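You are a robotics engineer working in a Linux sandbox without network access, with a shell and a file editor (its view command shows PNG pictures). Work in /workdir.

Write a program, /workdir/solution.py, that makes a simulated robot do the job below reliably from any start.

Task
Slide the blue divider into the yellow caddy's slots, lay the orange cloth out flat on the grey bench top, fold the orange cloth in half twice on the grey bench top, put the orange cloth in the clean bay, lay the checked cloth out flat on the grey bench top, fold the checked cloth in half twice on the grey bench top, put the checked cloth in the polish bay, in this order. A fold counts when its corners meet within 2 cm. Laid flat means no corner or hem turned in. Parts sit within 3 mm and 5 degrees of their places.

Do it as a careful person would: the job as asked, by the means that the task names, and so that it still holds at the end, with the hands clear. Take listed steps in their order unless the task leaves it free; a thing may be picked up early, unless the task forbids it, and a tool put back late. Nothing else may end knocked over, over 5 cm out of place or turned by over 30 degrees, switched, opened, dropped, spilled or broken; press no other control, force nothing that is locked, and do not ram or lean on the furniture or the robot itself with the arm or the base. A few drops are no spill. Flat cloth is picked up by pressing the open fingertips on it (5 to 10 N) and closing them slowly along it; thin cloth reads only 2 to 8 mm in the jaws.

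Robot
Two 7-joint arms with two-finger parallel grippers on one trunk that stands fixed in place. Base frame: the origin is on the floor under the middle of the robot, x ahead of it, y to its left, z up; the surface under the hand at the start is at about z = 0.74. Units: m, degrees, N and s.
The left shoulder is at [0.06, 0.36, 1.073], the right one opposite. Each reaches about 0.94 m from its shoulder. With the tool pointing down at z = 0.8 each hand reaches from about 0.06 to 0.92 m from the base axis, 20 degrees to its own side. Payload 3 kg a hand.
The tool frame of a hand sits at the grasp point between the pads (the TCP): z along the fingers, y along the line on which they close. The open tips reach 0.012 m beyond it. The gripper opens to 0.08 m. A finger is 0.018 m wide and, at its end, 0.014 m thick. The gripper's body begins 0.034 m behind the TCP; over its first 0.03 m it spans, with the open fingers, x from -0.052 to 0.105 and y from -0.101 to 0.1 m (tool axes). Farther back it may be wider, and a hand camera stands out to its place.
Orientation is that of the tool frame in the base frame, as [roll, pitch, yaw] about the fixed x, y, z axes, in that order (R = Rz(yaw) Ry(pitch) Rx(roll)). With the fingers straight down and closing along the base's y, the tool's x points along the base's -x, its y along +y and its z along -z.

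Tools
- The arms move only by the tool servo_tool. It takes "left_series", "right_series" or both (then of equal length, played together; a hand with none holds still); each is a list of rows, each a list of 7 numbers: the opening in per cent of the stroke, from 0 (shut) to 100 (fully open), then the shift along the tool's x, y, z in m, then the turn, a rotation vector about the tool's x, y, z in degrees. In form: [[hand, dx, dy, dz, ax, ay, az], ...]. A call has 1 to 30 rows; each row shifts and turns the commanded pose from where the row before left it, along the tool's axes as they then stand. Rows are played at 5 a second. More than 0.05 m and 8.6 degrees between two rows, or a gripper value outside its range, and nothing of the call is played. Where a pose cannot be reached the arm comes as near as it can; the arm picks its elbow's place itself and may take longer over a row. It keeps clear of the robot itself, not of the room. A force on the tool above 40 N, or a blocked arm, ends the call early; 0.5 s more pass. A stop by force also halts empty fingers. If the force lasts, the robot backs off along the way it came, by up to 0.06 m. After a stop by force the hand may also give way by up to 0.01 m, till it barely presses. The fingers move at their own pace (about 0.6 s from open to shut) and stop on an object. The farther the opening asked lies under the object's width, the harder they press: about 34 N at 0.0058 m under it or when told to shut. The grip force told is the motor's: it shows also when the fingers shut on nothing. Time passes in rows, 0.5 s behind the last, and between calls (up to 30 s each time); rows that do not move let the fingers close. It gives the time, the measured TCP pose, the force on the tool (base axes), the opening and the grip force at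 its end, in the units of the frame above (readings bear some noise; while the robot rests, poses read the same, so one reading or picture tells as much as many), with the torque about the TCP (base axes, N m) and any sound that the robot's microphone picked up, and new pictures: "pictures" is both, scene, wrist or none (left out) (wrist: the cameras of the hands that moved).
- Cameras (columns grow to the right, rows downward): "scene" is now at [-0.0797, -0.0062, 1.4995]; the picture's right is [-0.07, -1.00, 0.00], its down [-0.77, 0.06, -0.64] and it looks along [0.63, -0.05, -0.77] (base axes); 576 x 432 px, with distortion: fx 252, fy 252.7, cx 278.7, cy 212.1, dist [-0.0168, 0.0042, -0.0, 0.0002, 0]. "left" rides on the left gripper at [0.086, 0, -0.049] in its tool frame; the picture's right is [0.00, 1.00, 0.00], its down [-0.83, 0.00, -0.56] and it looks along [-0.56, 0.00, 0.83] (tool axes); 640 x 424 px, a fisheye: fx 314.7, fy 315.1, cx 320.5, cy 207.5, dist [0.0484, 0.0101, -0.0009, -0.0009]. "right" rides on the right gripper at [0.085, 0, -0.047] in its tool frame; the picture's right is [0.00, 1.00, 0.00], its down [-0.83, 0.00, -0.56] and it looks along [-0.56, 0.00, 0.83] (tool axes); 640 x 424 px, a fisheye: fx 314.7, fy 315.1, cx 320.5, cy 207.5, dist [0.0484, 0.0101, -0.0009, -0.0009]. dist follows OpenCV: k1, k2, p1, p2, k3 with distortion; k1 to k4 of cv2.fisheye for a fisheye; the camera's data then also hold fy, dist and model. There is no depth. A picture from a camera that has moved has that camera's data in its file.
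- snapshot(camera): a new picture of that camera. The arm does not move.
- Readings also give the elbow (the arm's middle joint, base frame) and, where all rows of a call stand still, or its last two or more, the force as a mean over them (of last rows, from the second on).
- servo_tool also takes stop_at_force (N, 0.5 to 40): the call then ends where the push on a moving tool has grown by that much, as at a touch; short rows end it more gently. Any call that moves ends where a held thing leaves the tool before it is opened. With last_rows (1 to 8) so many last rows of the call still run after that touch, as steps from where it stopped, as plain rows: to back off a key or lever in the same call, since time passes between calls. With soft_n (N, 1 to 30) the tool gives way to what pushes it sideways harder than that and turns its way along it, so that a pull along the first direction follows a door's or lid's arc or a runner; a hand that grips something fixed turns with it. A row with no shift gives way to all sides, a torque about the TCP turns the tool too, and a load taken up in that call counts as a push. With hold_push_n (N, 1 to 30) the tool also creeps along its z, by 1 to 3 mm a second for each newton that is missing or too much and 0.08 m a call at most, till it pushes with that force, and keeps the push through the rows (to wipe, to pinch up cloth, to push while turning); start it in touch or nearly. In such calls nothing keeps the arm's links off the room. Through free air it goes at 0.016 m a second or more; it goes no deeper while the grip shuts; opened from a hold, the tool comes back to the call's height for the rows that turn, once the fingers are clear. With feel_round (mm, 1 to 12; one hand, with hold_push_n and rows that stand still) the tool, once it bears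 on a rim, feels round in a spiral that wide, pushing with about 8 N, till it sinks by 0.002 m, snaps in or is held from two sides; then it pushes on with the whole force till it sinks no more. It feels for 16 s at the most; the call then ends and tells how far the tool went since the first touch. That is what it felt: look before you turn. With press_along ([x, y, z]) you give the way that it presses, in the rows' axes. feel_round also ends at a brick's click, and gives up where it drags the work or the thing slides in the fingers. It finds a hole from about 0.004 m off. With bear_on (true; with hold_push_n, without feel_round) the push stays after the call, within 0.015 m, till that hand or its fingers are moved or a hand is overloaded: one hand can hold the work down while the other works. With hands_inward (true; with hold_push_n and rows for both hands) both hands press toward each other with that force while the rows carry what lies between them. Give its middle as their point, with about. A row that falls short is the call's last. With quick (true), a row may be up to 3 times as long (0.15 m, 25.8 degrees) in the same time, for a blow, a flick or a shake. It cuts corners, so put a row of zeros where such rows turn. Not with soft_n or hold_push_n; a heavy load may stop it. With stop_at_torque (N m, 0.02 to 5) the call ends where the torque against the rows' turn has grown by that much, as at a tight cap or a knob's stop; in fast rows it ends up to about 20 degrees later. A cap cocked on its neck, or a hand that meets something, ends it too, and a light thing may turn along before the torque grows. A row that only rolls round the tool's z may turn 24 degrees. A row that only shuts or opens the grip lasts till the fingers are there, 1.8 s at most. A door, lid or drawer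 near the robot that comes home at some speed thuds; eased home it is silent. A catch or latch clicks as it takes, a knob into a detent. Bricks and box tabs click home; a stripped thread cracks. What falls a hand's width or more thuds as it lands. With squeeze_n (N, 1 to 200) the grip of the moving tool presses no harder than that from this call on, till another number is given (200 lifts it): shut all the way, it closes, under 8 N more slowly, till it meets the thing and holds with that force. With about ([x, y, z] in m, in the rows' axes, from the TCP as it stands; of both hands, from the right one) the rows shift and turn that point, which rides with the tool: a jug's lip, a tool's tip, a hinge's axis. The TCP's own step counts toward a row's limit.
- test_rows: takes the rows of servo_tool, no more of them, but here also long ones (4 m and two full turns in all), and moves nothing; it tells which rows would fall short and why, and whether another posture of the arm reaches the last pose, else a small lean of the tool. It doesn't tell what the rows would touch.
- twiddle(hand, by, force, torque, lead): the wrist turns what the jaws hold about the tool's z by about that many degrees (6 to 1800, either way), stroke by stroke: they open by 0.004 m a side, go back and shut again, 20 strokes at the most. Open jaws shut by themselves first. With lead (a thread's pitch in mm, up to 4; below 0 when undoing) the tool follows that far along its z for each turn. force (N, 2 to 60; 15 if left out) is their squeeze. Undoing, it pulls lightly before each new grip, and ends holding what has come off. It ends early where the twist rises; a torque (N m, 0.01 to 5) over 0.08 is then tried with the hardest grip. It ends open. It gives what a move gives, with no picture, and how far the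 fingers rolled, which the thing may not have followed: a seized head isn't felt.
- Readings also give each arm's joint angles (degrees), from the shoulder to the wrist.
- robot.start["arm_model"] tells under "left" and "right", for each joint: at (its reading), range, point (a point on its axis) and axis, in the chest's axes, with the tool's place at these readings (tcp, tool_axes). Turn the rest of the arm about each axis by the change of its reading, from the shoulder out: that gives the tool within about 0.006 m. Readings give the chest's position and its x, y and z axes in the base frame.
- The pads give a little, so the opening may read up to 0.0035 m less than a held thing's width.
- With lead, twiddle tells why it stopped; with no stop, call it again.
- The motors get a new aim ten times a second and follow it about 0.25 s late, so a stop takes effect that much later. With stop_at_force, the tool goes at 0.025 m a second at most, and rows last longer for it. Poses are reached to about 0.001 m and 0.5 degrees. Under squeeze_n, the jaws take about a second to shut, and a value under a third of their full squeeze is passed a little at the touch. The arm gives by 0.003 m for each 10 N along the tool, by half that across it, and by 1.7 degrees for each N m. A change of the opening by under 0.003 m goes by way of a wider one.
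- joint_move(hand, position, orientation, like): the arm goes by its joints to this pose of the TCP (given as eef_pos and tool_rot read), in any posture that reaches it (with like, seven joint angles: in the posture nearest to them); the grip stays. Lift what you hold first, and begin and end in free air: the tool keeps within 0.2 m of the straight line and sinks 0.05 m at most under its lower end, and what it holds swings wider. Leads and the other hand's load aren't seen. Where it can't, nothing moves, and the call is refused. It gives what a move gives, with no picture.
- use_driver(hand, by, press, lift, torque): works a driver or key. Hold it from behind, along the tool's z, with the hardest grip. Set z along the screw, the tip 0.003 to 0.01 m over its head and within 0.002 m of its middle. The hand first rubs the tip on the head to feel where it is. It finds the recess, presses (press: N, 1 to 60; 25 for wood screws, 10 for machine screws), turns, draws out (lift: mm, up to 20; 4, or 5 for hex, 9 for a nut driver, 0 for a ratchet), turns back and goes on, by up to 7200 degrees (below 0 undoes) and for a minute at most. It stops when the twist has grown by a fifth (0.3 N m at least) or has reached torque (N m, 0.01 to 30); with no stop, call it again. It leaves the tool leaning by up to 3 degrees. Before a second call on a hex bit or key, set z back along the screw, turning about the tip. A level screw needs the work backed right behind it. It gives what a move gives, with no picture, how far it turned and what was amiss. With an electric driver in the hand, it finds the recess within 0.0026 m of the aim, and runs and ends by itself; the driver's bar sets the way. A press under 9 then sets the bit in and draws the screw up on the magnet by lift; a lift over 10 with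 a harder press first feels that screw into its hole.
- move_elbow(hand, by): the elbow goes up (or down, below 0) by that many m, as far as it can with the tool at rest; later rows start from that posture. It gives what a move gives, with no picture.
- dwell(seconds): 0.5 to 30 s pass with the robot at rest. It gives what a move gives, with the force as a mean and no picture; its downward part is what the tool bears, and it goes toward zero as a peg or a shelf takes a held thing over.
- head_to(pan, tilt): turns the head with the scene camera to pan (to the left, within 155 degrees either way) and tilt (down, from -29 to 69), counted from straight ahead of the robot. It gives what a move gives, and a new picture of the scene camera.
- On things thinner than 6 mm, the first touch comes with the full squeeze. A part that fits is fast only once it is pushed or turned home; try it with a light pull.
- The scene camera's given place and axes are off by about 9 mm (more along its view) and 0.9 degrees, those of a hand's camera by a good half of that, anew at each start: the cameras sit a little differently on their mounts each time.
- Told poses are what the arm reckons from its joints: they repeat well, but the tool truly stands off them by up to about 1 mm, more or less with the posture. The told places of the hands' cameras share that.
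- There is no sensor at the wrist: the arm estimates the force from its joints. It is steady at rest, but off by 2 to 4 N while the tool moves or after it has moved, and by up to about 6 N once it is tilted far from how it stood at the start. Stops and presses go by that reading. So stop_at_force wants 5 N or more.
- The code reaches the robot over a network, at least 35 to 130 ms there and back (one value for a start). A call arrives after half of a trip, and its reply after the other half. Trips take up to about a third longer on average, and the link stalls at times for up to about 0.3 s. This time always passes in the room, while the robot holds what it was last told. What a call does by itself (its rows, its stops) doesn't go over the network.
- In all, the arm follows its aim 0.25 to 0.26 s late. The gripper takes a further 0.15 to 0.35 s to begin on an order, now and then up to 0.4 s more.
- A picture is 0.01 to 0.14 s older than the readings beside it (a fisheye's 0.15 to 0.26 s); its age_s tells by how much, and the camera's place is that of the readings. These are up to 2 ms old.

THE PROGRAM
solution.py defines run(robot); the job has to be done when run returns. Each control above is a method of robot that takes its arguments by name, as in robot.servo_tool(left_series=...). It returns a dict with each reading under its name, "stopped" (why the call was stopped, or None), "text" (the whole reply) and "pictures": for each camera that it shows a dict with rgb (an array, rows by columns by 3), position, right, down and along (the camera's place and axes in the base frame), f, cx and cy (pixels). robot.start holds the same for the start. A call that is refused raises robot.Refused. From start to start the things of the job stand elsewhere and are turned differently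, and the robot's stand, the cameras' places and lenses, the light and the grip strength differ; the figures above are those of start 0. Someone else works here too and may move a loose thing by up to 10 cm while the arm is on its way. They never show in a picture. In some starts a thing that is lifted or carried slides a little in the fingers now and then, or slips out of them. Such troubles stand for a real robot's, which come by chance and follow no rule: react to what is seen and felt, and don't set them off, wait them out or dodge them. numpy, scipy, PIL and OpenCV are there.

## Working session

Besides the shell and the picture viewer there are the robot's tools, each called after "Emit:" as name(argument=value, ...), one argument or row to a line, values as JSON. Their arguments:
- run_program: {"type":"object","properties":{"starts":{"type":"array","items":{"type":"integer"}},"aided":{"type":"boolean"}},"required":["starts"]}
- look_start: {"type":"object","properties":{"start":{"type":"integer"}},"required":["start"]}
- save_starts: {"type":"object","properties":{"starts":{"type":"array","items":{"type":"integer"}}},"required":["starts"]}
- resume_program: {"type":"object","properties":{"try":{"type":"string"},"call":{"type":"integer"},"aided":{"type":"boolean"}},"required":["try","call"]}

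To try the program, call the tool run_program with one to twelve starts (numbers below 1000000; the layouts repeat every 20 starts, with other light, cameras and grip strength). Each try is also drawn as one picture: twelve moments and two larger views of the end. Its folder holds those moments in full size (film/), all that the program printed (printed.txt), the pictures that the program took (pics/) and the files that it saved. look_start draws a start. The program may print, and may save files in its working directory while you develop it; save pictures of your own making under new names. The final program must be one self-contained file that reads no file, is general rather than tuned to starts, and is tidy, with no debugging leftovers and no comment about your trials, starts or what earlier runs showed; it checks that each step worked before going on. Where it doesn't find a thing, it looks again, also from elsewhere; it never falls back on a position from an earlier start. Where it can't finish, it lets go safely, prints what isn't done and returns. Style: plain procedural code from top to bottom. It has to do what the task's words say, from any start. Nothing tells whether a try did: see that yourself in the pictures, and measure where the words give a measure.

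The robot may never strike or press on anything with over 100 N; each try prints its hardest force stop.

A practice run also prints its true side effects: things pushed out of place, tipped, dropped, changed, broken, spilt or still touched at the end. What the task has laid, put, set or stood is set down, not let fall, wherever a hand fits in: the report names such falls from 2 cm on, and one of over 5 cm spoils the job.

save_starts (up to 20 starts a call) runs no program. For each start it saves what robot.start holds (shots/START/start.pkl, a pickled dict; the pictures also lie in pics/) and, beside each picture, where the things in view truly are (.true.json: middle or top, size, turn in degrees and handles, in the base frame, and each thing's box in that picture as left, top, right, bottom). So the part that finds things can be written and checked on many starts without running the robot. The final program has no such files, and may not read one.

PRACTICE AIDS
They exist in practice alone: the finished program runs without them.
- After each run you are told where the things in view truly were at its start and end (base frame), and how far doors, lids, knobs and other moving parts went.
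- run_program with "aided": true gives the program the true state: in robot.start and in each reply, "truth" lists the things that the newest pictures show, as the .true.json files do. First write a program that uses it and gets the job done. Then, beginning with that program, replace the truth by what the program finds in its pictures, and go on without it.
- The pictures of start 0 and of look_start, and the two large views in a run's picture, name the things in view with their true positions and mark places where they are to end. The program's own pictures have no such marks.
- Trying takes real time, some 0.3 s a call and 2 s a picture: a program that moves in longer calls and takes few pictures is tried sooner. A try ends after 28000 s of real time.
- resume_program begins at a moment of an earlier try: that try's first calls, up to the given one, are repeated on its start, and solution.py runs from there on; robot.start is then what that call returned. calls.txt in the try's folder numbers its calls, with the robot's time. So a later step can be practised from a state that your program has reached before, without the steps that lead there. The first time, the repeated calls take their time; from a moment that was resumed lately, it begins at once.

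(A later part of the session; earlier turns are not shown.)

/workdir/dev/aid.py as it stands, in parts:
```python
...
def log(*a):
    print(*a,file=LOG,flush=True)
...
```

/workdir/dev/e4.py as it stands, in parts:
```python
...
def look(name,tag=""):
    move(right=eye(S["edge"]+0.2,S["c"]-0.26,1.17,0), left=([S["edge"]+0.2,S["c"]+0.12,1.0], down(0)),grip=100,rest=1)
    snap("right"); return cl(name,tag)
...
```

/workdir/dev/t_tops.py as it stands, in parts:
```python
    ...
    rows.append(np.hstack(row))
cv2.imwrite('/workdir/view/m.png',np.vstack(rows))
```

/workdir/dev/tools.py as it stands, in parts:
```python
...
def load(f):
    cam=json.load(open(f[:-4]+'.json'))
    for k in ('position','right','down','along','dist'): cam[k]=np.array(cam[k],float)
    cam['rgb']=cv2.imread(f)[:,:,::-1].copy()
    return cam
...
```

```bash
cd /workdir; cat > dev/t_line.py <<'E'
# one-line timeline per try
import sys,re,glob
for f in sorted(glob.glob('/workdir/runs/%s_start*/log.txt'%sys.argv[1]),key=lambda f:int(re.search(r'start(\d+)',f).group(1))):
    if len(sys.argv)>2 and re.search(r'start(\d+)',f).group(1) not in sys.argv[2].split(','): continue
    s=''; look=0; t=0
    for l in open(f):
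        m=re.search(r' t=(\d+)',l); t=int(m.group(1)) if m else t
        if l.startswith('look'): look=int(re.match(r'look(\d+)',l).group(1))
        elif l.startswith('state'): s+=' %d:%s'%(look,re.search(r'share (\S+)',l).group(1).lstrip('0'))
        elif re.match(r'hem \d|turn \d',l): s+=l[0].upper()+l.split()[1]
        elif l.startswith('slide'): s+='S'
        elif l.startswith('pair'): s+='P'+('f' if 'True' in l else '')
        elif l.startswith('draw'): s+='D'
        elif l.startswith('fetch'): s+=' FETCH'
        elif l.startswith('pinch'): s+='[%s]'%'/'.join('%.0f'%float(x) if not 2.5<float(x)<5.5 else x for x in re.findall(r' w([\d.]+)',l))
        elif l.startswith('SET DOWN'): s+='!'
        elif l.startswith('RESTORED'): s+='R'
        elif 'STOP call' in l: s+='*' if 'limit' in l else '^'
        elif 'SHORT' in l: s+='~'
        elif l.startswith('FOLD_') and 'True' in l: s+=' <F%d'%(1 if 'FIRST' in l else 2)
        elif l.startswith('FOLDED'):
            p=re.search(r'PAIRS \[(.*)\]',l); p=[int(float(x)) for x in p.group(1).split()] if p else [0]*6
            s+=' %d:%s%d>'%(look,'ok' if 'True' in l else 'BAD',p[1] if p[5]>200 else p[5])
        elif l.startswith('STOWED'):
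            p=re.search(r'PAIRS \[(.*)\]',l); s+=' STOWED%s'%(int(float(p.group(1).split()[-1])) if p else '')
        elif 'DONE' in l: s+=' ##%s %d##'%(l.split()[0],t)
    print(re.search(r'start(\d+)',f).group(1),s,'t=%d'%t,'\n')
E
python3 dev/t_line.py 035
```

```text
100  t=235 

101  ##DIVIDER 55##[4.9] 3:.28P^[2.6/4.1] 4:.56P[2/2.6] 5:.97H2*[2/2] 6:.74S 7:.98H2**[2/2] 8:.75S 9:.98H2**[2/2] 10:.74S 11:.98 <F1[2/2] 12:ok7> <F2[3.6/4.9] 13:BAD73> 14:.29P^^[2/3.2] 15:.29P[4.9/3.4] 16:.28Pf[2/3.2] 17:.66P^[2/3.4] 18:.68Pf^[2/2.7] 19:.62P[2.6/2.9] 20:.58Pf[2/2] 21:.88H2[2/2] 22:.76S 23:.98 <F1[2/2] 24:ok16> <F2[3.7/3.7] 25:BAD184> 26:.35P[2.9/4.3] 27:.35P[2/2] 28:.42P*[2/4.8] 29:.44Pf[3.2/2] t=875 

102  ##DIVIDER 54##[6] 3:.29P~ 4:.29P[2/3.0] 5:.52Pf[2/2] 6:.89H2^[2/2] 7:.78S 8:1.00 <F1[2/2] 9:ok3> <F2^[2/3.7]R 10:ok6>[2.6/3.3]R 11:ok6>^^^[2/3.7]R 12:ok6>^[3.3/3.3] 13:ok13>[4.1] STOWED26 ##ORANGE 408## 14:.22D^[3.3] 15:.35Pf*[8/3.3] 16:.52P[2/2] 17:.96 <F1[3.3/2] 18:ok7> <F2[2/3.3]R 19:ok5>[4.1/3.3] 20:BAD63> 21:.29P[2.6/6] 22:.31P[2.6/4.1] 23:.26Pf[3.3/2.6] 24:.37P~ 25:.37Pf[3.0/2] 26:.89H2[2.6/3.0] 27:.79S 28:.97 <F1[2/3.0] 29:ok10> <F2^[2/4.8]R 30:ok10>^[2/3.3]R 31:ok12>^[3.0/3.3] 32:BAD69> t=919 

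103  ##DIVIDER 53##[7] 3:.28P[7/4.1] 4:.71P[3.0/5.3] 5:.95H2*[2/2] 6:.74S 7:.97H2**[2/2] 8:.73S 9:.98H2**[2/2] 10:.74S 11:.98 <F1[2/8]R 12:.93H2*[2/2] 13:.73S 14:.98 <F1[6/3.2]R 15:.93H2**[2/2] 16:.73S 17:.98 <F1[2/2] 18:ok14> <F2[6/7]R 19:ok22>[6/4.1]R 20:ok23>[6/7]R 21:ok24>[6/7]R 22:ok20> 23:.49Pf**[6/2] 24:.50Pf[3.9/8] 25:.49Pf[8/3.0] 26:.79H2[2/2] 27:.72S 28:.97 <F1[2/2] 29:ok11> <F2[2/5.3]R 30:ok14>[4.8/3.9] 31:BAD71> 32:.28Pf[6/6] t=857 

104  ##DIVIDER 112##[7] 3:.28P[6/2.8] 4:.89H2[6/4.6] 5:.72S 6:.97 <F1[5.3/2] 7:BAD32> 8:.50P*[10/2] 9:.53P[9/2] 10:.98 <F1[4.9/11]R 11:.95H2^[2/2] 12:.74S 13:.98 <F1[2/11]R 14:.96H2*^[2/2] 15:.75S 16:.97H2**[2/2] 17:.73S 18:.97 <F1[2/11]R 19:.95H2**[2/2] 20:.73S 21:.97H2*[2/2] 22:.73S 23:.97 <F1[2/11]R 24:.95H2**[2/2] 25:.74S*~ 26:.81S 27:.97H2^[2/2] 28:.74S 29:.97H0[2/2] 30:.63P**[2/2] t=867 

105  ##DIVIDER 49##[8] 3:.28P[2.7/9] 4:.72H2[2/2] 5:.76S 6:.97 <F1^[2/2] 7:BAD32> 8:.51P[2.7/11] 9:.52P[3.1/3.1] 10:.54P[3.4/2.7] 11:.88H2^[2/2] 12:.74S 13:.97 <F1[2/2] 14:ok4> <F2[3.4/4.1] 15:BAD88> 16:.29Pf[2/3.1] 17:.34Pf[3.1/3.4] 18:.32P[10/3.1] 19:.35P^[4.8/2.7] 20:.47Pf^[2.7/2] 21:.84H2^[2/2.7] 22:.74S 23:.97 <F1[2/2] 24:ok7> <F2^[2.7/5.1]R 25:ok9>^[2/4.1]R 26:ok9>[3.7/4.1] 27:BAD75> 28:.29Pf^^[4.1/8] 29:.39Pf^[2/2] t=857 

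106  ##DIVIDER 51##[4.8] 3:.28P^[2.6/4.4] 4:.70P[3.1/2] 5:.93H2[2/2] 6:.72S 7:.95H2^[2/2] 8:.73S 9:.95 <F1[10/2]R 10:.94H2^*[2/2] 11:.74S 12:.96 <F1[10/2]R 13:.94H2*[2/2] 14:.73S 15:.95 <F1^[2/2] 16:ok7> <F2[3.1/4.6] 17:BAD74> 18:.28Pf[4.0/2.6] 19:.40Pf^^[2.9/2] 20:.29P^[2/2] 21:.96 <F1[2/2] 22:ok6> <F2^[2/3.3]R 23:ok11>[3.5/3.3] 24:BAD80> 25:.28P[2.9/4.0] 26:.29P[2/10] 27:.30Pf^[2/3.3] 28:.57Pf^[2/4.6] 29:.74H2[2/2] 30:.76S 31:.97 <F1[2/2] 32:ok6> <F2[2/3.5]R 33:ok12>[3.7/3.7] 34:BAD52> t=910 

107  ##DIVIDER 50##[5.1] 3:.28P~ 4:.28P[2.7/3.2] 5:.63P[2.7/2] 6:.92H2[2/2] 7:.70S 8:.93H2[2/2] 9:.70S 10:.93H2*[2/2] 11:.70S 12:.93H2[2/2] 13:.70S 14:.94P[10/2.9] 15:.95T3 16:.95H0[2/2.9] 17:.63D**[2] 18:.36P[3.2/7] 19:.46Pf[2/2] 20:.38Pf^[3.4/7]^~! 21:.16Pf[4.0/7] 22:.24P[2/3.2] 23:.51P[2.9/3.2] 24:.53P[2.9/4.0] 25:.64P[3.2/7] 26:.93T2 27:.92H2[2/2] 28:.72S 29:.96H2*[2/2] 30:.73S 31:.96 <F1[2/2] 32:ok9> <F2[3.6/4.7] 33:BAD74> t=914 

108  ##DIVIDER 55##[5.1] 3:.28P^[2/3.3] 4:.83H2[2/2] 5:.72S 6:.97 <F1[2/2] 7:ok5> <F2[4.0/3.9] 8:ok12>[4.5] STOWED10 ##ORANGE 283## 9:.21D[4.3] 10:.30Pf[3.7/2] 11:.55Pf[2/4.2] 12:.49Pf[2/2] 13:.89H2[2/2] 14:.78S 15:.99 <F1[2/2] 16:ok8> <F2[2/3.7]R 17:ok11>[2/3.7]R 18:ok11>^[2/3.6]R 19:ok10>[2/3.7]R 20:ok9> 21:.50Pf*[2/2] 22:.59P[2/2] 23:.97H2*[2/2] 24:.76S 25:.97H2***[2/2] 26:.79S 27:.98H0[2/2] 28:.71S*~ 29:.71S*~ 30:.71S 31:.99 <F1[2/2] 32:ok12> <F2[3.7/2]R 33:ok11>[3.3/2]R 34:ok11>[3.6/2]R 35:ok10>[3.7/2.9] 36:BAD20> t=975 

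109  ##DIVIDER 93##[6] 3:.29P[2/2.7]~!^~ 4:.27P[2.7/4.5]^~! 5:.21D[8] 6:.18D[9] 7:.16P[8/2] 8:.44Pf[8/4.3] 9:.45P[6/2.9] 10:.46P[7/3.1] 11:.54Pf[11/3.1] 12:.53Pf^[2.9/4.3] 13:.68P[2/2] 14:.90P[2.9/3.1] 15:.89T2 16:.91H2*[11/2] 17:.74S 18:.94H2*[11/2] 19:.76S 20:.96 <F1[2/2] 21:BAD28> 22:.50Pf*^[5.4/2] 23:.60P[2/5.2] 24:.93H2^[2/2] 25:.71S 26:.95H2*[7/10] 27:.70S 28:.95H2***[2/2] t=875 

110 ^~ t=225 

111  ##DIVIDER 53##[5.3] 3:.28P~ 4:.28P[2/3.7] 5:.51Pf[2/2] 6:.87H2[10/2] 7:.74S 8:.98 <F1[2/2] 9:ok3> <F2[2/2.9]R 10:BAD6> 11:.46Pf[4.6/2] 12:.51P[2/2] 13:.96 <F1[2/2] 14:ok5> <F2^[2/3.1]R 15:ok8>[2/4.0]R 16:ok9>[2/4.0]R 17:BAD9> 18:.46Pf*[5.1/2] 19:.51P[2.6/2] 20:.57P[3.3/2] 21:.57Pf[2/2] 22:.87H0^[2/2] 23:.53P*[2/2] 24:.91H2[2/2] 25:.75S 26:.98 <F1[2/2] 27:BAD29> 28:.50P*[2.9/2] 29:.52Pf[2.6/2] 30:.82H2^[2/2] 31:.74S 32:.97 <F1[2/2] 33:BAD29> 34:.50P[3.1/8] t=868 
```

```bash
cd /workdir; for s in 100 110; do echo == $s; sed -e 's/ elb .*//' runs/035_start$s/log.txt | cut -c1-190 | head -34; done; for s in 101 102 103 104 105 106 107 108 109 111; do echo $s $(sed -e '/DIVIDER DONE/q' runs/035_start$s/log.txt | grep -o "^[a-z]* *[a-z]*" | tr '\n' ' ' | sed -e 's/  */ /g'); done
```

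```text
== 100
labels 5.93
survey 0.16 [ 0.4756  0.2504 -0.087 ] true [0.475, 0.25, 0.767] front 0.248 wall -0.542 {'clean': np.float32(0.095), 'polish': np.float32(-0.095)} [ 3.1 -0.4 18.3 -0.1 -0.5 -0.3] [ 1.4 -1.7 
divider found 0.13 [0.4892 0.4216 0.7795] 19.5 ([0.489, 0.421, 0.78], -70.0, 0)
divider near [0.4888 0.4216 0.7795] 19.3 ([0.489, 0.421, 0.78], -70.0, 0)
gripped [-0.0214  0.0013  0.0125] [32.6  7.8] [0.4881 0.4223 0.7795] ([0.488, 0.421, 0.78], -70.0, 0)
held [0.  3.8] [ 0.4754  0.2505 -0.1579] ([0.488, 0.422, 0.87], -71.0, 0)
held [0.2 8.3] [ 0.4754  0.2505 -0.1579] ([0.475, 0.252, 0.873], -180.0, 0)
put back #25 t=46(117) | L [0.4688, 0.4143, 0.8074] F[0.4, 0.8, -0.3] w3.6
divider found 0.11 [0.4891 0.4227 0.7795] 19.3 ([0.489, 0.422, 0.78], -71.0, 0)
divider near [0.489  0.4232 0.7795] 19.1 ([0.489, 0.422, 0.78], -71.0, 0)
gripped [-0.0215  0.0013  0.0131] [32.7  9.4] [0.4879 0.4241 0.7795] ([0.488, 0.423, 0.78], -71.0, 0)
held [0.  5.1] [ 0.4751  0.2506 -0.1413] ([0.489, 0.423, 0.87], -71.0, 0)
put back #43 t=74(181) | L [0.4681, 0.4158, 0.7928] F[-0.4, 0.9, 0.7] w3.6
divider found 0.12 [0.489  0.4242 0.7795] 19.1 ([0.488, 0.423, 0.78], -71.0, 0)
divider near [0.4887 0.4245 0.7795] 18.9 ([0.488, 0.423, 0.78], -71.0, 0)
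gripped [-0.0212  0.0014  0.013 ] [32.7  9.3] [0.4873 0.4256 0.7795] ([0.488, 0.425, 0.78], -71.0, 1)
held [ 3.5 18.1] [ 0.4754  0.2507 -0.1689] ([0.471, 0.419, 0.834], -71.0, 41)
put back #61 t=101(240) | L [0.4685, 0.4176, 0.815] F[-0.3, 0.6, -0.2] w3.2
divider found 0.21 [0.4947 0.4285 0.7795] 18.7 ([0.494, 0.427, 0.78], -71.0, 0)
divider near [0.4944 0.4286 0.7795] 18.6 ([0.494, 0.427, 0.78], -71.0, 0)
gripped [-0.0208  0.0016  0.0121] [33.2  9.2] [0.4931 0.4299 0.7795] ([0.494, 0.429, 0.78], -71.0, 0)
held [0.  3.1] [ 0.4752  0.2507 -0.1558] ([0.493, 0.428, 0.871], -71.0, 0)
held [0.1 4.2] [ 0.4752  0.2507 -0.1558] ([0.474, 0.252, 0.872], 180.0, 0)
held [0.1 5.7] [ 0.4754  0.2501 -0.0959] ([0.474, 0.252, 0.872], 180.0, 0)
put back #82 t=136(321) | L [0.4721, 0.4216, 0.7919] F[0.1, 0.0, 1.1] w3.6
divider found 0.2 [0.4926 0.429  0.7795] 18.5 ([0.492, 0.428, 0.78], -71.0, 0)
divider near [0.4921 0.4291 0.7795] 18.4 ([0.492, 0.428, 0.78], -71.0, 0)
gripped [-0.0211  0.0014  0.0136] [32.9  7.8] [0.4912 0.4299 0.7795] ([0.492, 0.429, 0.78], -72.0, 0)
held [0. 4.] [ 0.4756  0.2505 -0.1458] ([0.49, 0.429, 0.869], -71.0, 0)
held [0. 0.] [ 0.4756  0.2505 -0.1458] ([0.474, 0.252, 0.872], -180.0, 0)
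held [0.  1.1] [ 0.4753  0.2503 -0.6147] ([0.474, 0.252, 0.872], 180.0, 0)
held [0.2 3.3] [ 0.4752  0.2501 -0.1098] ([0.474, 0.251, 0.843], 179.0, 0)
held [0.2 5.5] [ 0.4753  0.2503 -0.0994] ([0.475, 0.251, 0.834], 180.0, 0)
put back #107 t=174(414) | L [0.4707, 0.4226, 0.7935] F[0.1, 0.7, 0.2] w3.6
== 110
labels 5.75
survey 0.15 [0.4738 0.1505 0.0779] true [0.475, 0.15, 0.767] front 0.246 wall -0.640 {'clean': np.float32(0.095), 'polish': np.float32(-0.095)} [-1.4 -4.5 -8.2 -0.4  0.8  0.1] [ 3.8  4.4 -3.
divider found 0.14 [0.4876 0.35   0.7795] 31.7 ([0.49, 0.349, 0.78], -58.0, 0)
divider near [0.4887 0.3483 0.7795] 31.6 ([0.49, 0.349, 0.78], -58.0, 0)
gripped [-0.0213 -0.0005  0.0138] [22.6 -6. ] [0.4884 0.3476 0.7795] ([0.49, 0.349, 0.78], -58.0, 0)
held [0.  6.3] [ 0.4736  0.1504 -0.0038] ([0.49, 0.349, 0.869], -58.0, 0)
put back #23 t=36(92) | L [0.4699, 0.337, 0.7933] F[-0.3, 0.7, 2.8] w3.7
divider found 0.12 [0.4882 0.349  0.7795] 31.7 ([0.49, 0.348, 0.78], -58.0, 0)
divider near [0.489  0.3474 0.7795] 31.5 ([0.49, 0.348, 0.78], -58.0, 0)
gripped [-0.0215 -0.0004  0.0128] [22.4  0.5] [0.489  0.347  0.7795] ([0.49, 0.348, 0.78], -58.0, 0)
held [0.  0.2] [0.4738 0.1502 0.0285] ([0.49, 0.348, 0.871], -58.0, 0)
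held [0.1 0.2] [0.4738 0.1502 0.0285] ([0.475, 0.148, 0.872], -180.0, 0)
held [0.1 0.4] [0.4737 0.1502 0.0929] ([0.475, 0.148, 0.872], -180.0, 0)
held [0.1 0.3] [0.4734 0.1501 0.0537] ([0.475, 0.149, 0.843], -180.0, 0)
held [0.1 0.4] [0.4735 0.1502 0.1476] ([0.474, 0.149, 0.834], 180.0, 0)
aimed #47 t=65(167) | L [0.4742, 0.1716, 0.845] F[-0.8, -1.6, -1.6] w3.7
held [2.8 5.5] [0.4735 0.1502 0.1476] ([0.475, 0.147, 0.819], -180.0, 6)
blocked #49 t=67(175) | L [0.4747, 0.1712, 0.8292] F[-1.7, 1.3, 2.2] w3.7
held [1.5 4.1] [0.4738 0.1499 0.0675] ([0.475, 0.147, 0.849], -180.0, 5)
put back #53 t=78(204) | L [0.47, 0.3355, 0.7952] F[0.0, -0.3, -0.9] w3.7
divider found 0.13 [0.4897 0.3494 0.7795] 31.9 ([0.492, 0.348, 0.78], -58.0, 0)
divider near [0.4905 0.3479 0.7795] 31.7 ([0.492, 0.348, 0.78], -58.0, 0)
gripped [-0.0212 -0.0001  0.0126] [22.5 -5.1] [0.4903 0.347  0.7795] ([0.492, 0.348, 0.78], -58.0, 0)
held [0.1 5.6] [0.4738 0.1503 0.0312] ([0.491, 0.348, 0.871], -58.0, 0)
put back #71 t=105(260) | L [0.4719, 0.3363, 0.7924] F[-0.3, -0.5, -0.1] w3.7
divider found 0.13 [0.4892 0.3491 0.7795] 32.0 ([0.492, 0.348, 0.78], -58.0, 0)
divider near [0.4905 0.347  0.7795] 31.8 ([0.492, 0.348, 0.78], -58.0, 0)
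gripped [-0.0214 -0.0003  0.0134] [22.6 -9.5] [0.49   0.3469 0.7795] ([0.491, 0.348, 0.78], -58.0, 0)
held [ 0.  10.3] [0.4732 0.1506 0.0221] ([0.492, 0.347, 0.87], -58.0, 0)
put back #89 t=132(323) | L [0.471, 0.3351, 0.7931] F[-3.1, -1.4, 2.3] w3.7
divider found 0.12 [0.4893 0.348  0.7795] 32.0 ([0.491, 0.347, 0.78], -58.0, 0)
divider near [0.4901 0.3462 0.7795] 31.9 ([0.491, 0.347, 0.78], -58.0, 0)
gripped [-0.0214 -0.0007  0.0135] [22.7  1.2] [0.4899 0.3457 0.7795] ([0.491, 0.347, 0.78], -58.0, 0)
held [0.  0.2] [ 0.4737  0.1503 -0.0109] ([0.491, 0.347, 0.869], -58.0, 0)
101 straighten labels survey divider found divider near gripped held held held held held aimed held pushed seated
102 straighten labels survey divider found divider near gripped held held held held held aimed held pushed seated
103 straighten labels survey divider found divider near gripped held held held held held aimed held pushed seated
104 labels survey divider found divider near gripped held held held held held aimed held blocked held held held aimed held blocked held put back divider found divider near gripped held held held held held aimed held blocked held held held aimed held pushed seated
105 labels survey divider found divider near gripped held held held held held aimed held pushed seated
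106 straighten labels survey divider found divider near gripped held held held held held aimed held pushed seated
107 labels survey divider found divider near gripped held held held held held aimed held pushed seated
108 straighten labels survey divider found divider near gripped held held held held held aimed held pushed seated
109 labels survey divider found divider near gripped held held held held held aimed blocked held put back divider found divider near gripped held held held held held aimed held pushed seated
111 straighten labels survey divider found divider near gripped held held held held held aimed held pushed seated
```

```bash
cd /workdir; python3 - <<'E'
import re,glob
for f in sorted(glob.glob('runs/035_start*/log.txt')):
    L=open(f).read().split('\n')
    for i,l in enumerate(L):
        if l.startswith('hoisted') and 'w' in l:
            j=i
            while not L[j].startswith('FOLD_'): j-=1
            if 'SECOND' not in L[j]: continue
            k=i
            while not L[k].startswith('FOLDED'): k+=1
            p=[x for x in L[j:i] if x.startswith('pinch')][-1]
            g=[x for x in L[j:i] if 'gathered' in x][-1]
            w=lambda x:'/'.join(re.findall(r' w([\d.]+)',x))
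            F='/'.join(re.findall(r'F\[.*?, .*?, (.*?)\]',p))
            print(f[14:17],re.search(r'#\d+',p).group(0),'F',F,'w',w(p),[w(x) for x in L[i:k] if re.match('hoisted|out|laid',x)],[x for x in L[i:k] if x.startswith('look')][0][:6],L[k][7:])
E
python3 - <<'E'
import cv2,numpy as np,pickle
items=[(101,13),(101,25),(102,13),(102,20),(102,32),(103,31),(105,15),(105,27),(106,17),(106,24),(106,34),(107,33),(108,8),(108,36)]
S=270;T=[]
for s,k in items:
  for kk in (k-1,k):
    f='/workdir/runs/035_start%d/top%02d'%(s,kk); im=cv2.imread(f+'.png'); D=pickle.load(open(f+'.pkl','rb')); o=D['outline']; c=(o.min(0)+o.max(0))/2
    px=(im.shape[1]-(c[1]-D['W']['wall'])/0.0015, im.shape[0]-(c[0]-D['W']['front']+0.03)/0.0015)
    im=cv2.resize(cv2.getRectSubPix(im,(220,220) if kk<k else (170,170),tuple(map(float,px))),(S,S),interpolation=cv2.INTER_CUBIC); cv2.putText(im,'%s:%d'%(s,kk),(2,14),0,0.5,(255,255,255),1); T.append(im)
while len(T)%6: T.append(T[0]*0)
cv2.imwrite('/workdir/view/m.png',np.vstack([np.hstack(T[i:i+6]) for i in range(0,len(T),6)]))
E
```

```text
101 #160 F 14.7/11.6 w 3.6/4.9 ['2.2/4.8', '2.2/4.6', '2.2/4.4'] look13 False blunt 32 stray 26 quad [127. 169. 168. 131.] PAIRS [ 6.  6. 70. 70. 73. 73.]
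101 #295 F 13.6/14.8 w 3.7/3.7 ['2.4/2.0', '2.4/2.0', '2.4/2.0'] look25 False blunt 76 stray 55 quad [125. 259. 264. 120.] PAIRS [ 11.  54. 126. 132. 177. 184.]
102 #151 F 8.6/10.6 w 3.3/3.3 ['3.3/3.3', '3.3/3.3', '3.0/3.3'] look13 True blunt 5 stray 3 quad [135. 137. 139. 141.] PAIRS [ 4.  4. 10. 10. 13. 13.]
102 #237 F 11.2/11.3 w 4.1/3.3 ['2.2/3.3', '2.2/3.3', '2.2/3.3'] look20 False blunt 20 stray 30 quad [130. 161. 160. 138.] PAIRS [ 7. 10. 52. 53. 62. 63.]
102 #352 F 9.2/12.9 w 3.0/3.3 ['3.0/3.3', '2.2/3.3', '2.2/3.3'] look32 False blunt 27 stray 30 quad [127. 162. 163. 135.] PAIRS [ 2. 11. 59. 60. 67. 69.]
103 #331 F 12.0/14.6 w 4.8/3.9 ['2.3/3.7', '2.3/3.7', '2.3/3.7'] look31 False blunt 27 stray 21 quad [131. 163. 158. 134.] PAIRS [ 9. 14. 55. 60. 67. 71.]
105 #179 F 13.7/12.6 w 3.4/4.1 ['2.7/4.1', '2.7/3.7', '2.7/3.7'] look15 False blunt 30 stray 26 quad [134. 165. 167. 130.] PAIRS [13. 21. 65. 68. 86. 88.]
105 #313 F 13.1/12.2 w 3.7/4.1 ['2.7/4.1', '2.7/4.1', '2.7/3.7'] look27 False blunt 28 stray 26 quad [130. 164. 166. 133.] PAIRS [ 5.  6. 68. 70. 73. 75.]
106 #197 F 14.3/16.0 w 3.1/4.6 ['2.6/4.6', '2.6/4.4', '2.6/4.4'] look17 False blunt 28 stray 29 quad [130. 160. 161. 131.] PAIRS [ 3.  5. 68. 69. 73. 74.]
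106 #273 F 10.9/18.8 w 3.5/3.3 ['2.6/3.3', '2.6/3.3', '2.6/3.1'] look24 False blunt 31 stray 26 quad [132. 166. 163. 129.] PAIRS [ 8. 14. 65. 67. 78. 80.]
106 #377 F 11.7/15.4 w 3.7/3.7 ['3.3/3.5', '3.3/3.5', '3.1/3.5'] look34 False blunt 10 stray 18 quad [147. 136. 136. 146.] PAIRS [ 7. 10. 15. 37. 47. 52.]
107 #362 F 10.6/12.4 w 3.6/4.7 ['2.3/4.7', '2.3/4.6', '2.3/4.6'] look33 False blunt 27 stray 28 quad [134. 164. 157. 130.] PAIRS [ 4.  9. 66. 69. 71. 74.]
108 #107 F 10.8/14.0 w 4.0/3.9 ['4.0/3.9', '3.7/3.7', '3.7/3.7'] look08 True blunt 6 stray 3 quad [134. 141. 139. 137.] PAIRS [ 5.  7.  9. 10. 10. 12.]
108 #388 F 10.3/13.5 w 3.7/2.9 ['3.7/2.9', '3.7/2.7', '3.7/2.7'] look36 False blunt 9 stray 5 quad [135. 142. 140. 148.] PAIRS [ 4.  9. 13. 16. 16. 20.]
```

View /workdir/view/m.png

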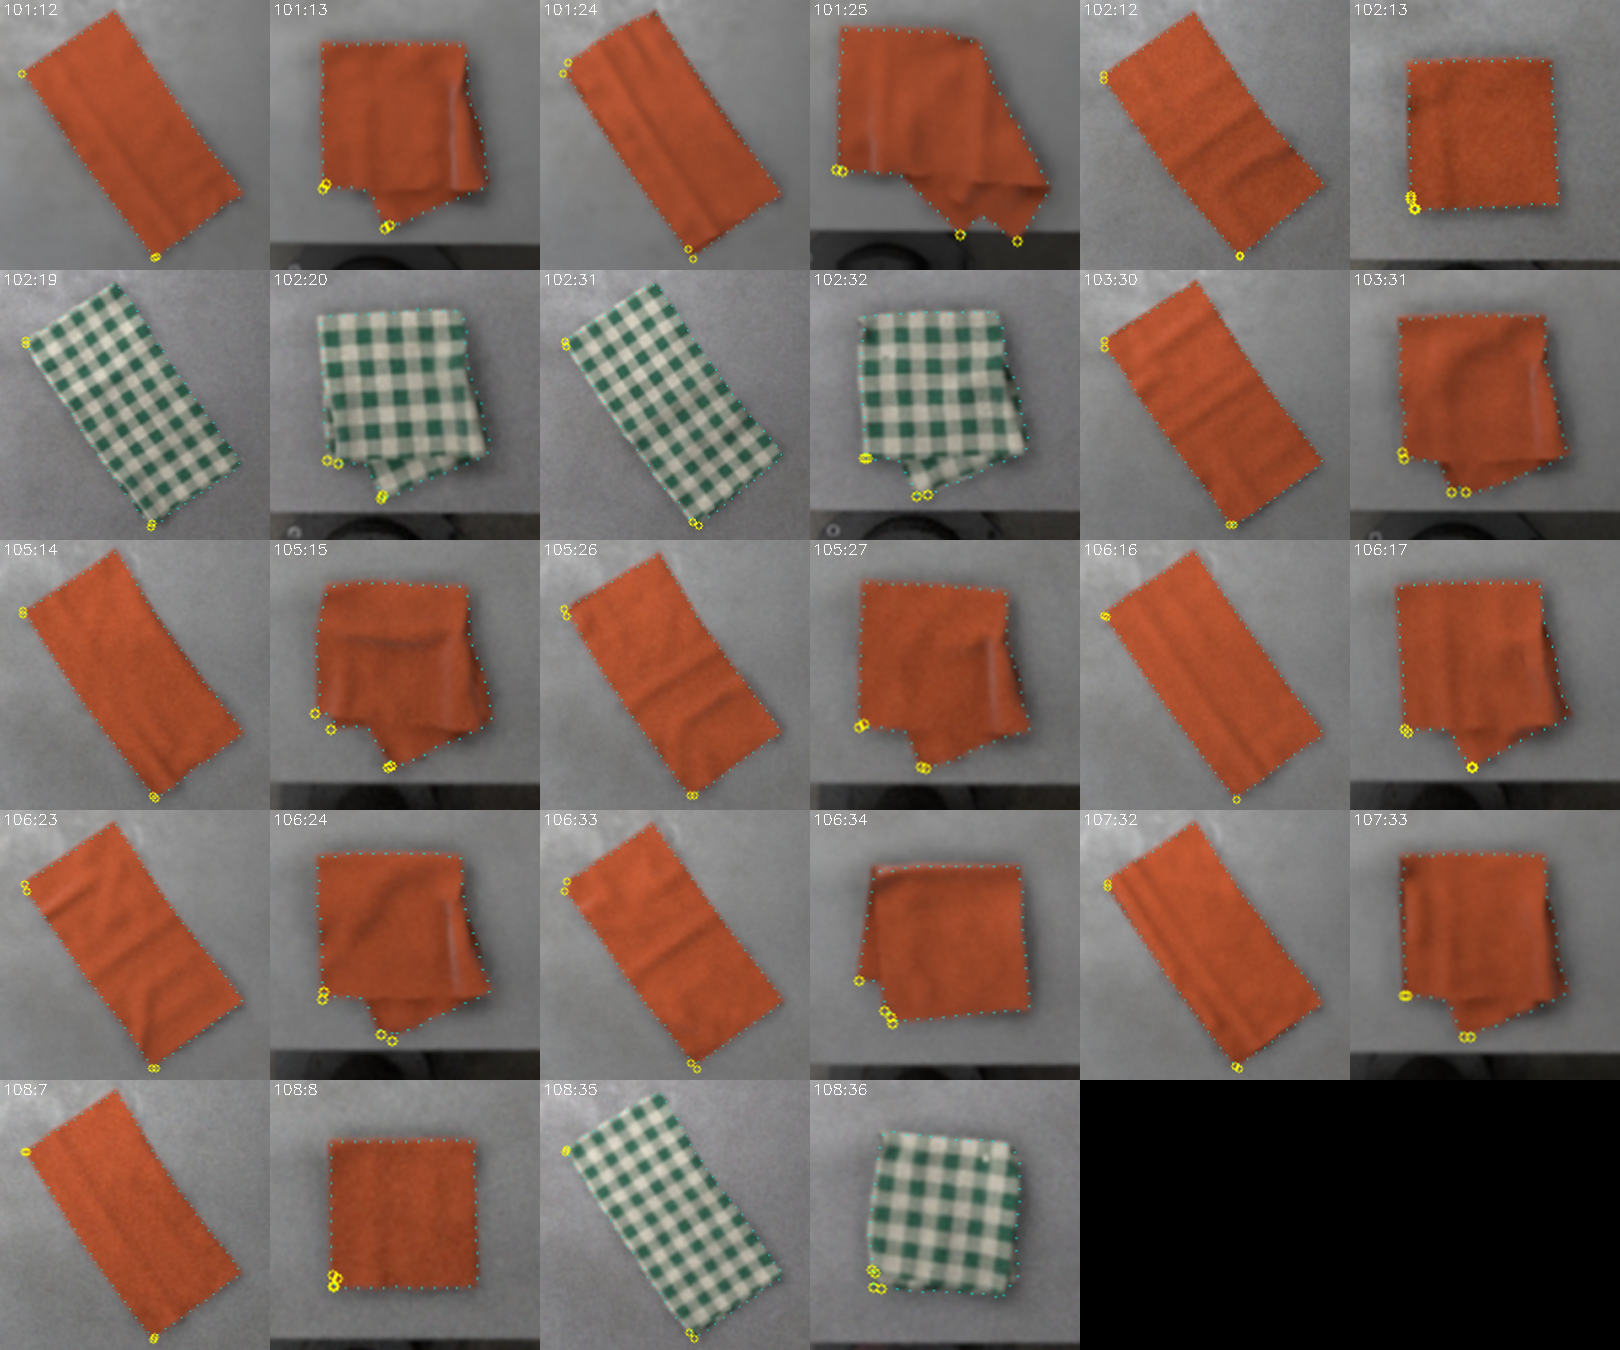

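```bash
cd /workdir; head -5 runs/035_start101/calls.txt | cut -c1-200; ls runs/035_start101/pics | head -20 | tr '\n' ' '; cat > dev/t_g.py <<'E'
# wrist pictures after fold pinches: RUN [FIRST|SECOND] [max]
import sys,re,glob,cv2,numpy as np
out=[]
for f in sorted(glob.glob('/workdir/runs/%s_start*/log.txt'%sys.argv[1])):
    d=f[:-8]; L=open(f).read().split('\n'); C=[l.split() for l in open(d+'/calls.txt') if l[0].isdigit() or l.strip()[:1].isdigit()]
    pics=sorted(p for p in glob.glob(d+'/pics/*.png') if not p.split('/')[-1].startswith('000'))
    snaps=[int(c[0]) for c in C if any('snapshot' in x for x in c)]
    mode=''
    for i,l in enumerate(L):
        if l.startswith('FOLD_'): mode=l
        if l.startswith('state'): mode=''
        if 'gathered' in l and sys.argv[2] in mode:
            p=[x for x in L[:i] if x.startswith('pinch')][-1]; n=int(re.search(r'#(\d+)',p).group(1))+1
            h=[x for x in L[i+1:i+4] if x.startswith('hoisted')]
            w=lambda x:'/'.join(re.findall(r' w([\d.]+)',x))
            out.append((float(w(p).split('/')[0]),pics[snaps.index(n)],'%s #%d %s > %s'%(d[-3:],n,w(p),w(h[0]) if h else 'R')))
out.sort(); lo,hi=map(float,sys.argv[3:5]); out=[o for o in out if lo<=o[0]<=hi][:24]
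T=[]
for _,p,t in out:
    im=cv2.imread(p); im=np.clip(im*(115/np.median(im)),0,255).astype(np.uint8)
    im=cv2.resize(im[245:355,240:400][::-1,::-1],None,fx=3,fy=3,interpolation=cv2.INTER_CUBIC); cv2.putText(im,t,(5,322),0,0.6,(255,255,255),2); T.append(im)
while len(T)%4: T.append(T[0]*0)
cv2.imwrite('/workdir/view/m.png',np.vstack([np.hstack(T[i:i+4]) for i in range(0,len(T),4)]))
E
python3 dev/t_g.py 035 SECOND 2.5 9; for r in 027 028; do grep -h "RESULT\|VARIANT" runs/${r}_start0/log.txt | sed -e 's/ elb.*//' | cut -c1-220; done
```

```text
1 2.7 s servo_tool
2 2.8 s snapshot
3 3.0 s snapshot
4 6.4 s servo_tool
5 6.5 s snapshot
000_left.json 000_left.png 000_right.json 000_right.png 000_scene.json 000_scene.png 002_left.json 002_left.png 003_right.json 003_right.png 006_left.json 006_left.png 007_right.json 007_right.png 009_left.json 009_left.png 010_right.json 010_right.png 015_left.json 015_left.png VARIANT {}
VARIANT {'groups': [[(0.046, 0.005), (0.042, 0.005), (0.05, 0.005)], [(0.056, 0.004, 0.038, 0.024, 0.002), (0.056, 0.004, 0.036, 0.02, 0.002), (0.046, 0.003)]]}
RESULT [0.046, 0.005, None, None, None] #5 t=259(52) | L [0.4493, -0.1018, 0.7563] F[2.5, -2.1, 13.0] w3.8 | R [0.5063, -0.1812, 0.7557] F[0.7, 0.5, 14.7] w3.8
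RESULT [0.042, 0.005, None, None, None] #12 t=273(105) | L [0.4481, -0.1032, 0.7565] F[0.8, -0.7, 12.8] w4.3 | R [0.5061, -0.1819, 0.7557] F[-0.8, -0.7, 16.1] w3.5
RESULT [0.05, 0.005, None, None, None] #18 t=288(152) | L [0.4488, -0.1021, 0.7564] F[2.3, 0.7, 13.2] w8.9 | R [0.5056, -0.1817, 0.7562] F[-1.7, -1.4, 14.1] w6.5
RESULT [0.056, 0.004, 0.038, 0.024, 0.002] #29 t=311(214) | L [0.4445, -0.1028, 0.7567] F[2.3, 0.2, 9.9] w4.1 | R [0.5022, -0.1798, 0.7556] F[-1.9, -0.1, 11.1] w3.2
RESULT [0.056, 0.004, 0.036, 0.02, 0.002] #38 t=330(296) | L [0.444, -0.1026, 0.7569] F[0.5, 0.4, 9.7] w6.7 | R [0.5023, -0.1801, 0.7559] F[0.2, -0.1, 10.5] w3.5
RESULT [0.046, 0.003, None, None, None] #44 t=344(367) | L [0.4434, -0.1023, 0.7564] F[-0.5, -0.4, 10.3] w10.8 | R [0.504, -0.18, 0.7559] F[0.9, 2.6, 10.5] w3.5
```

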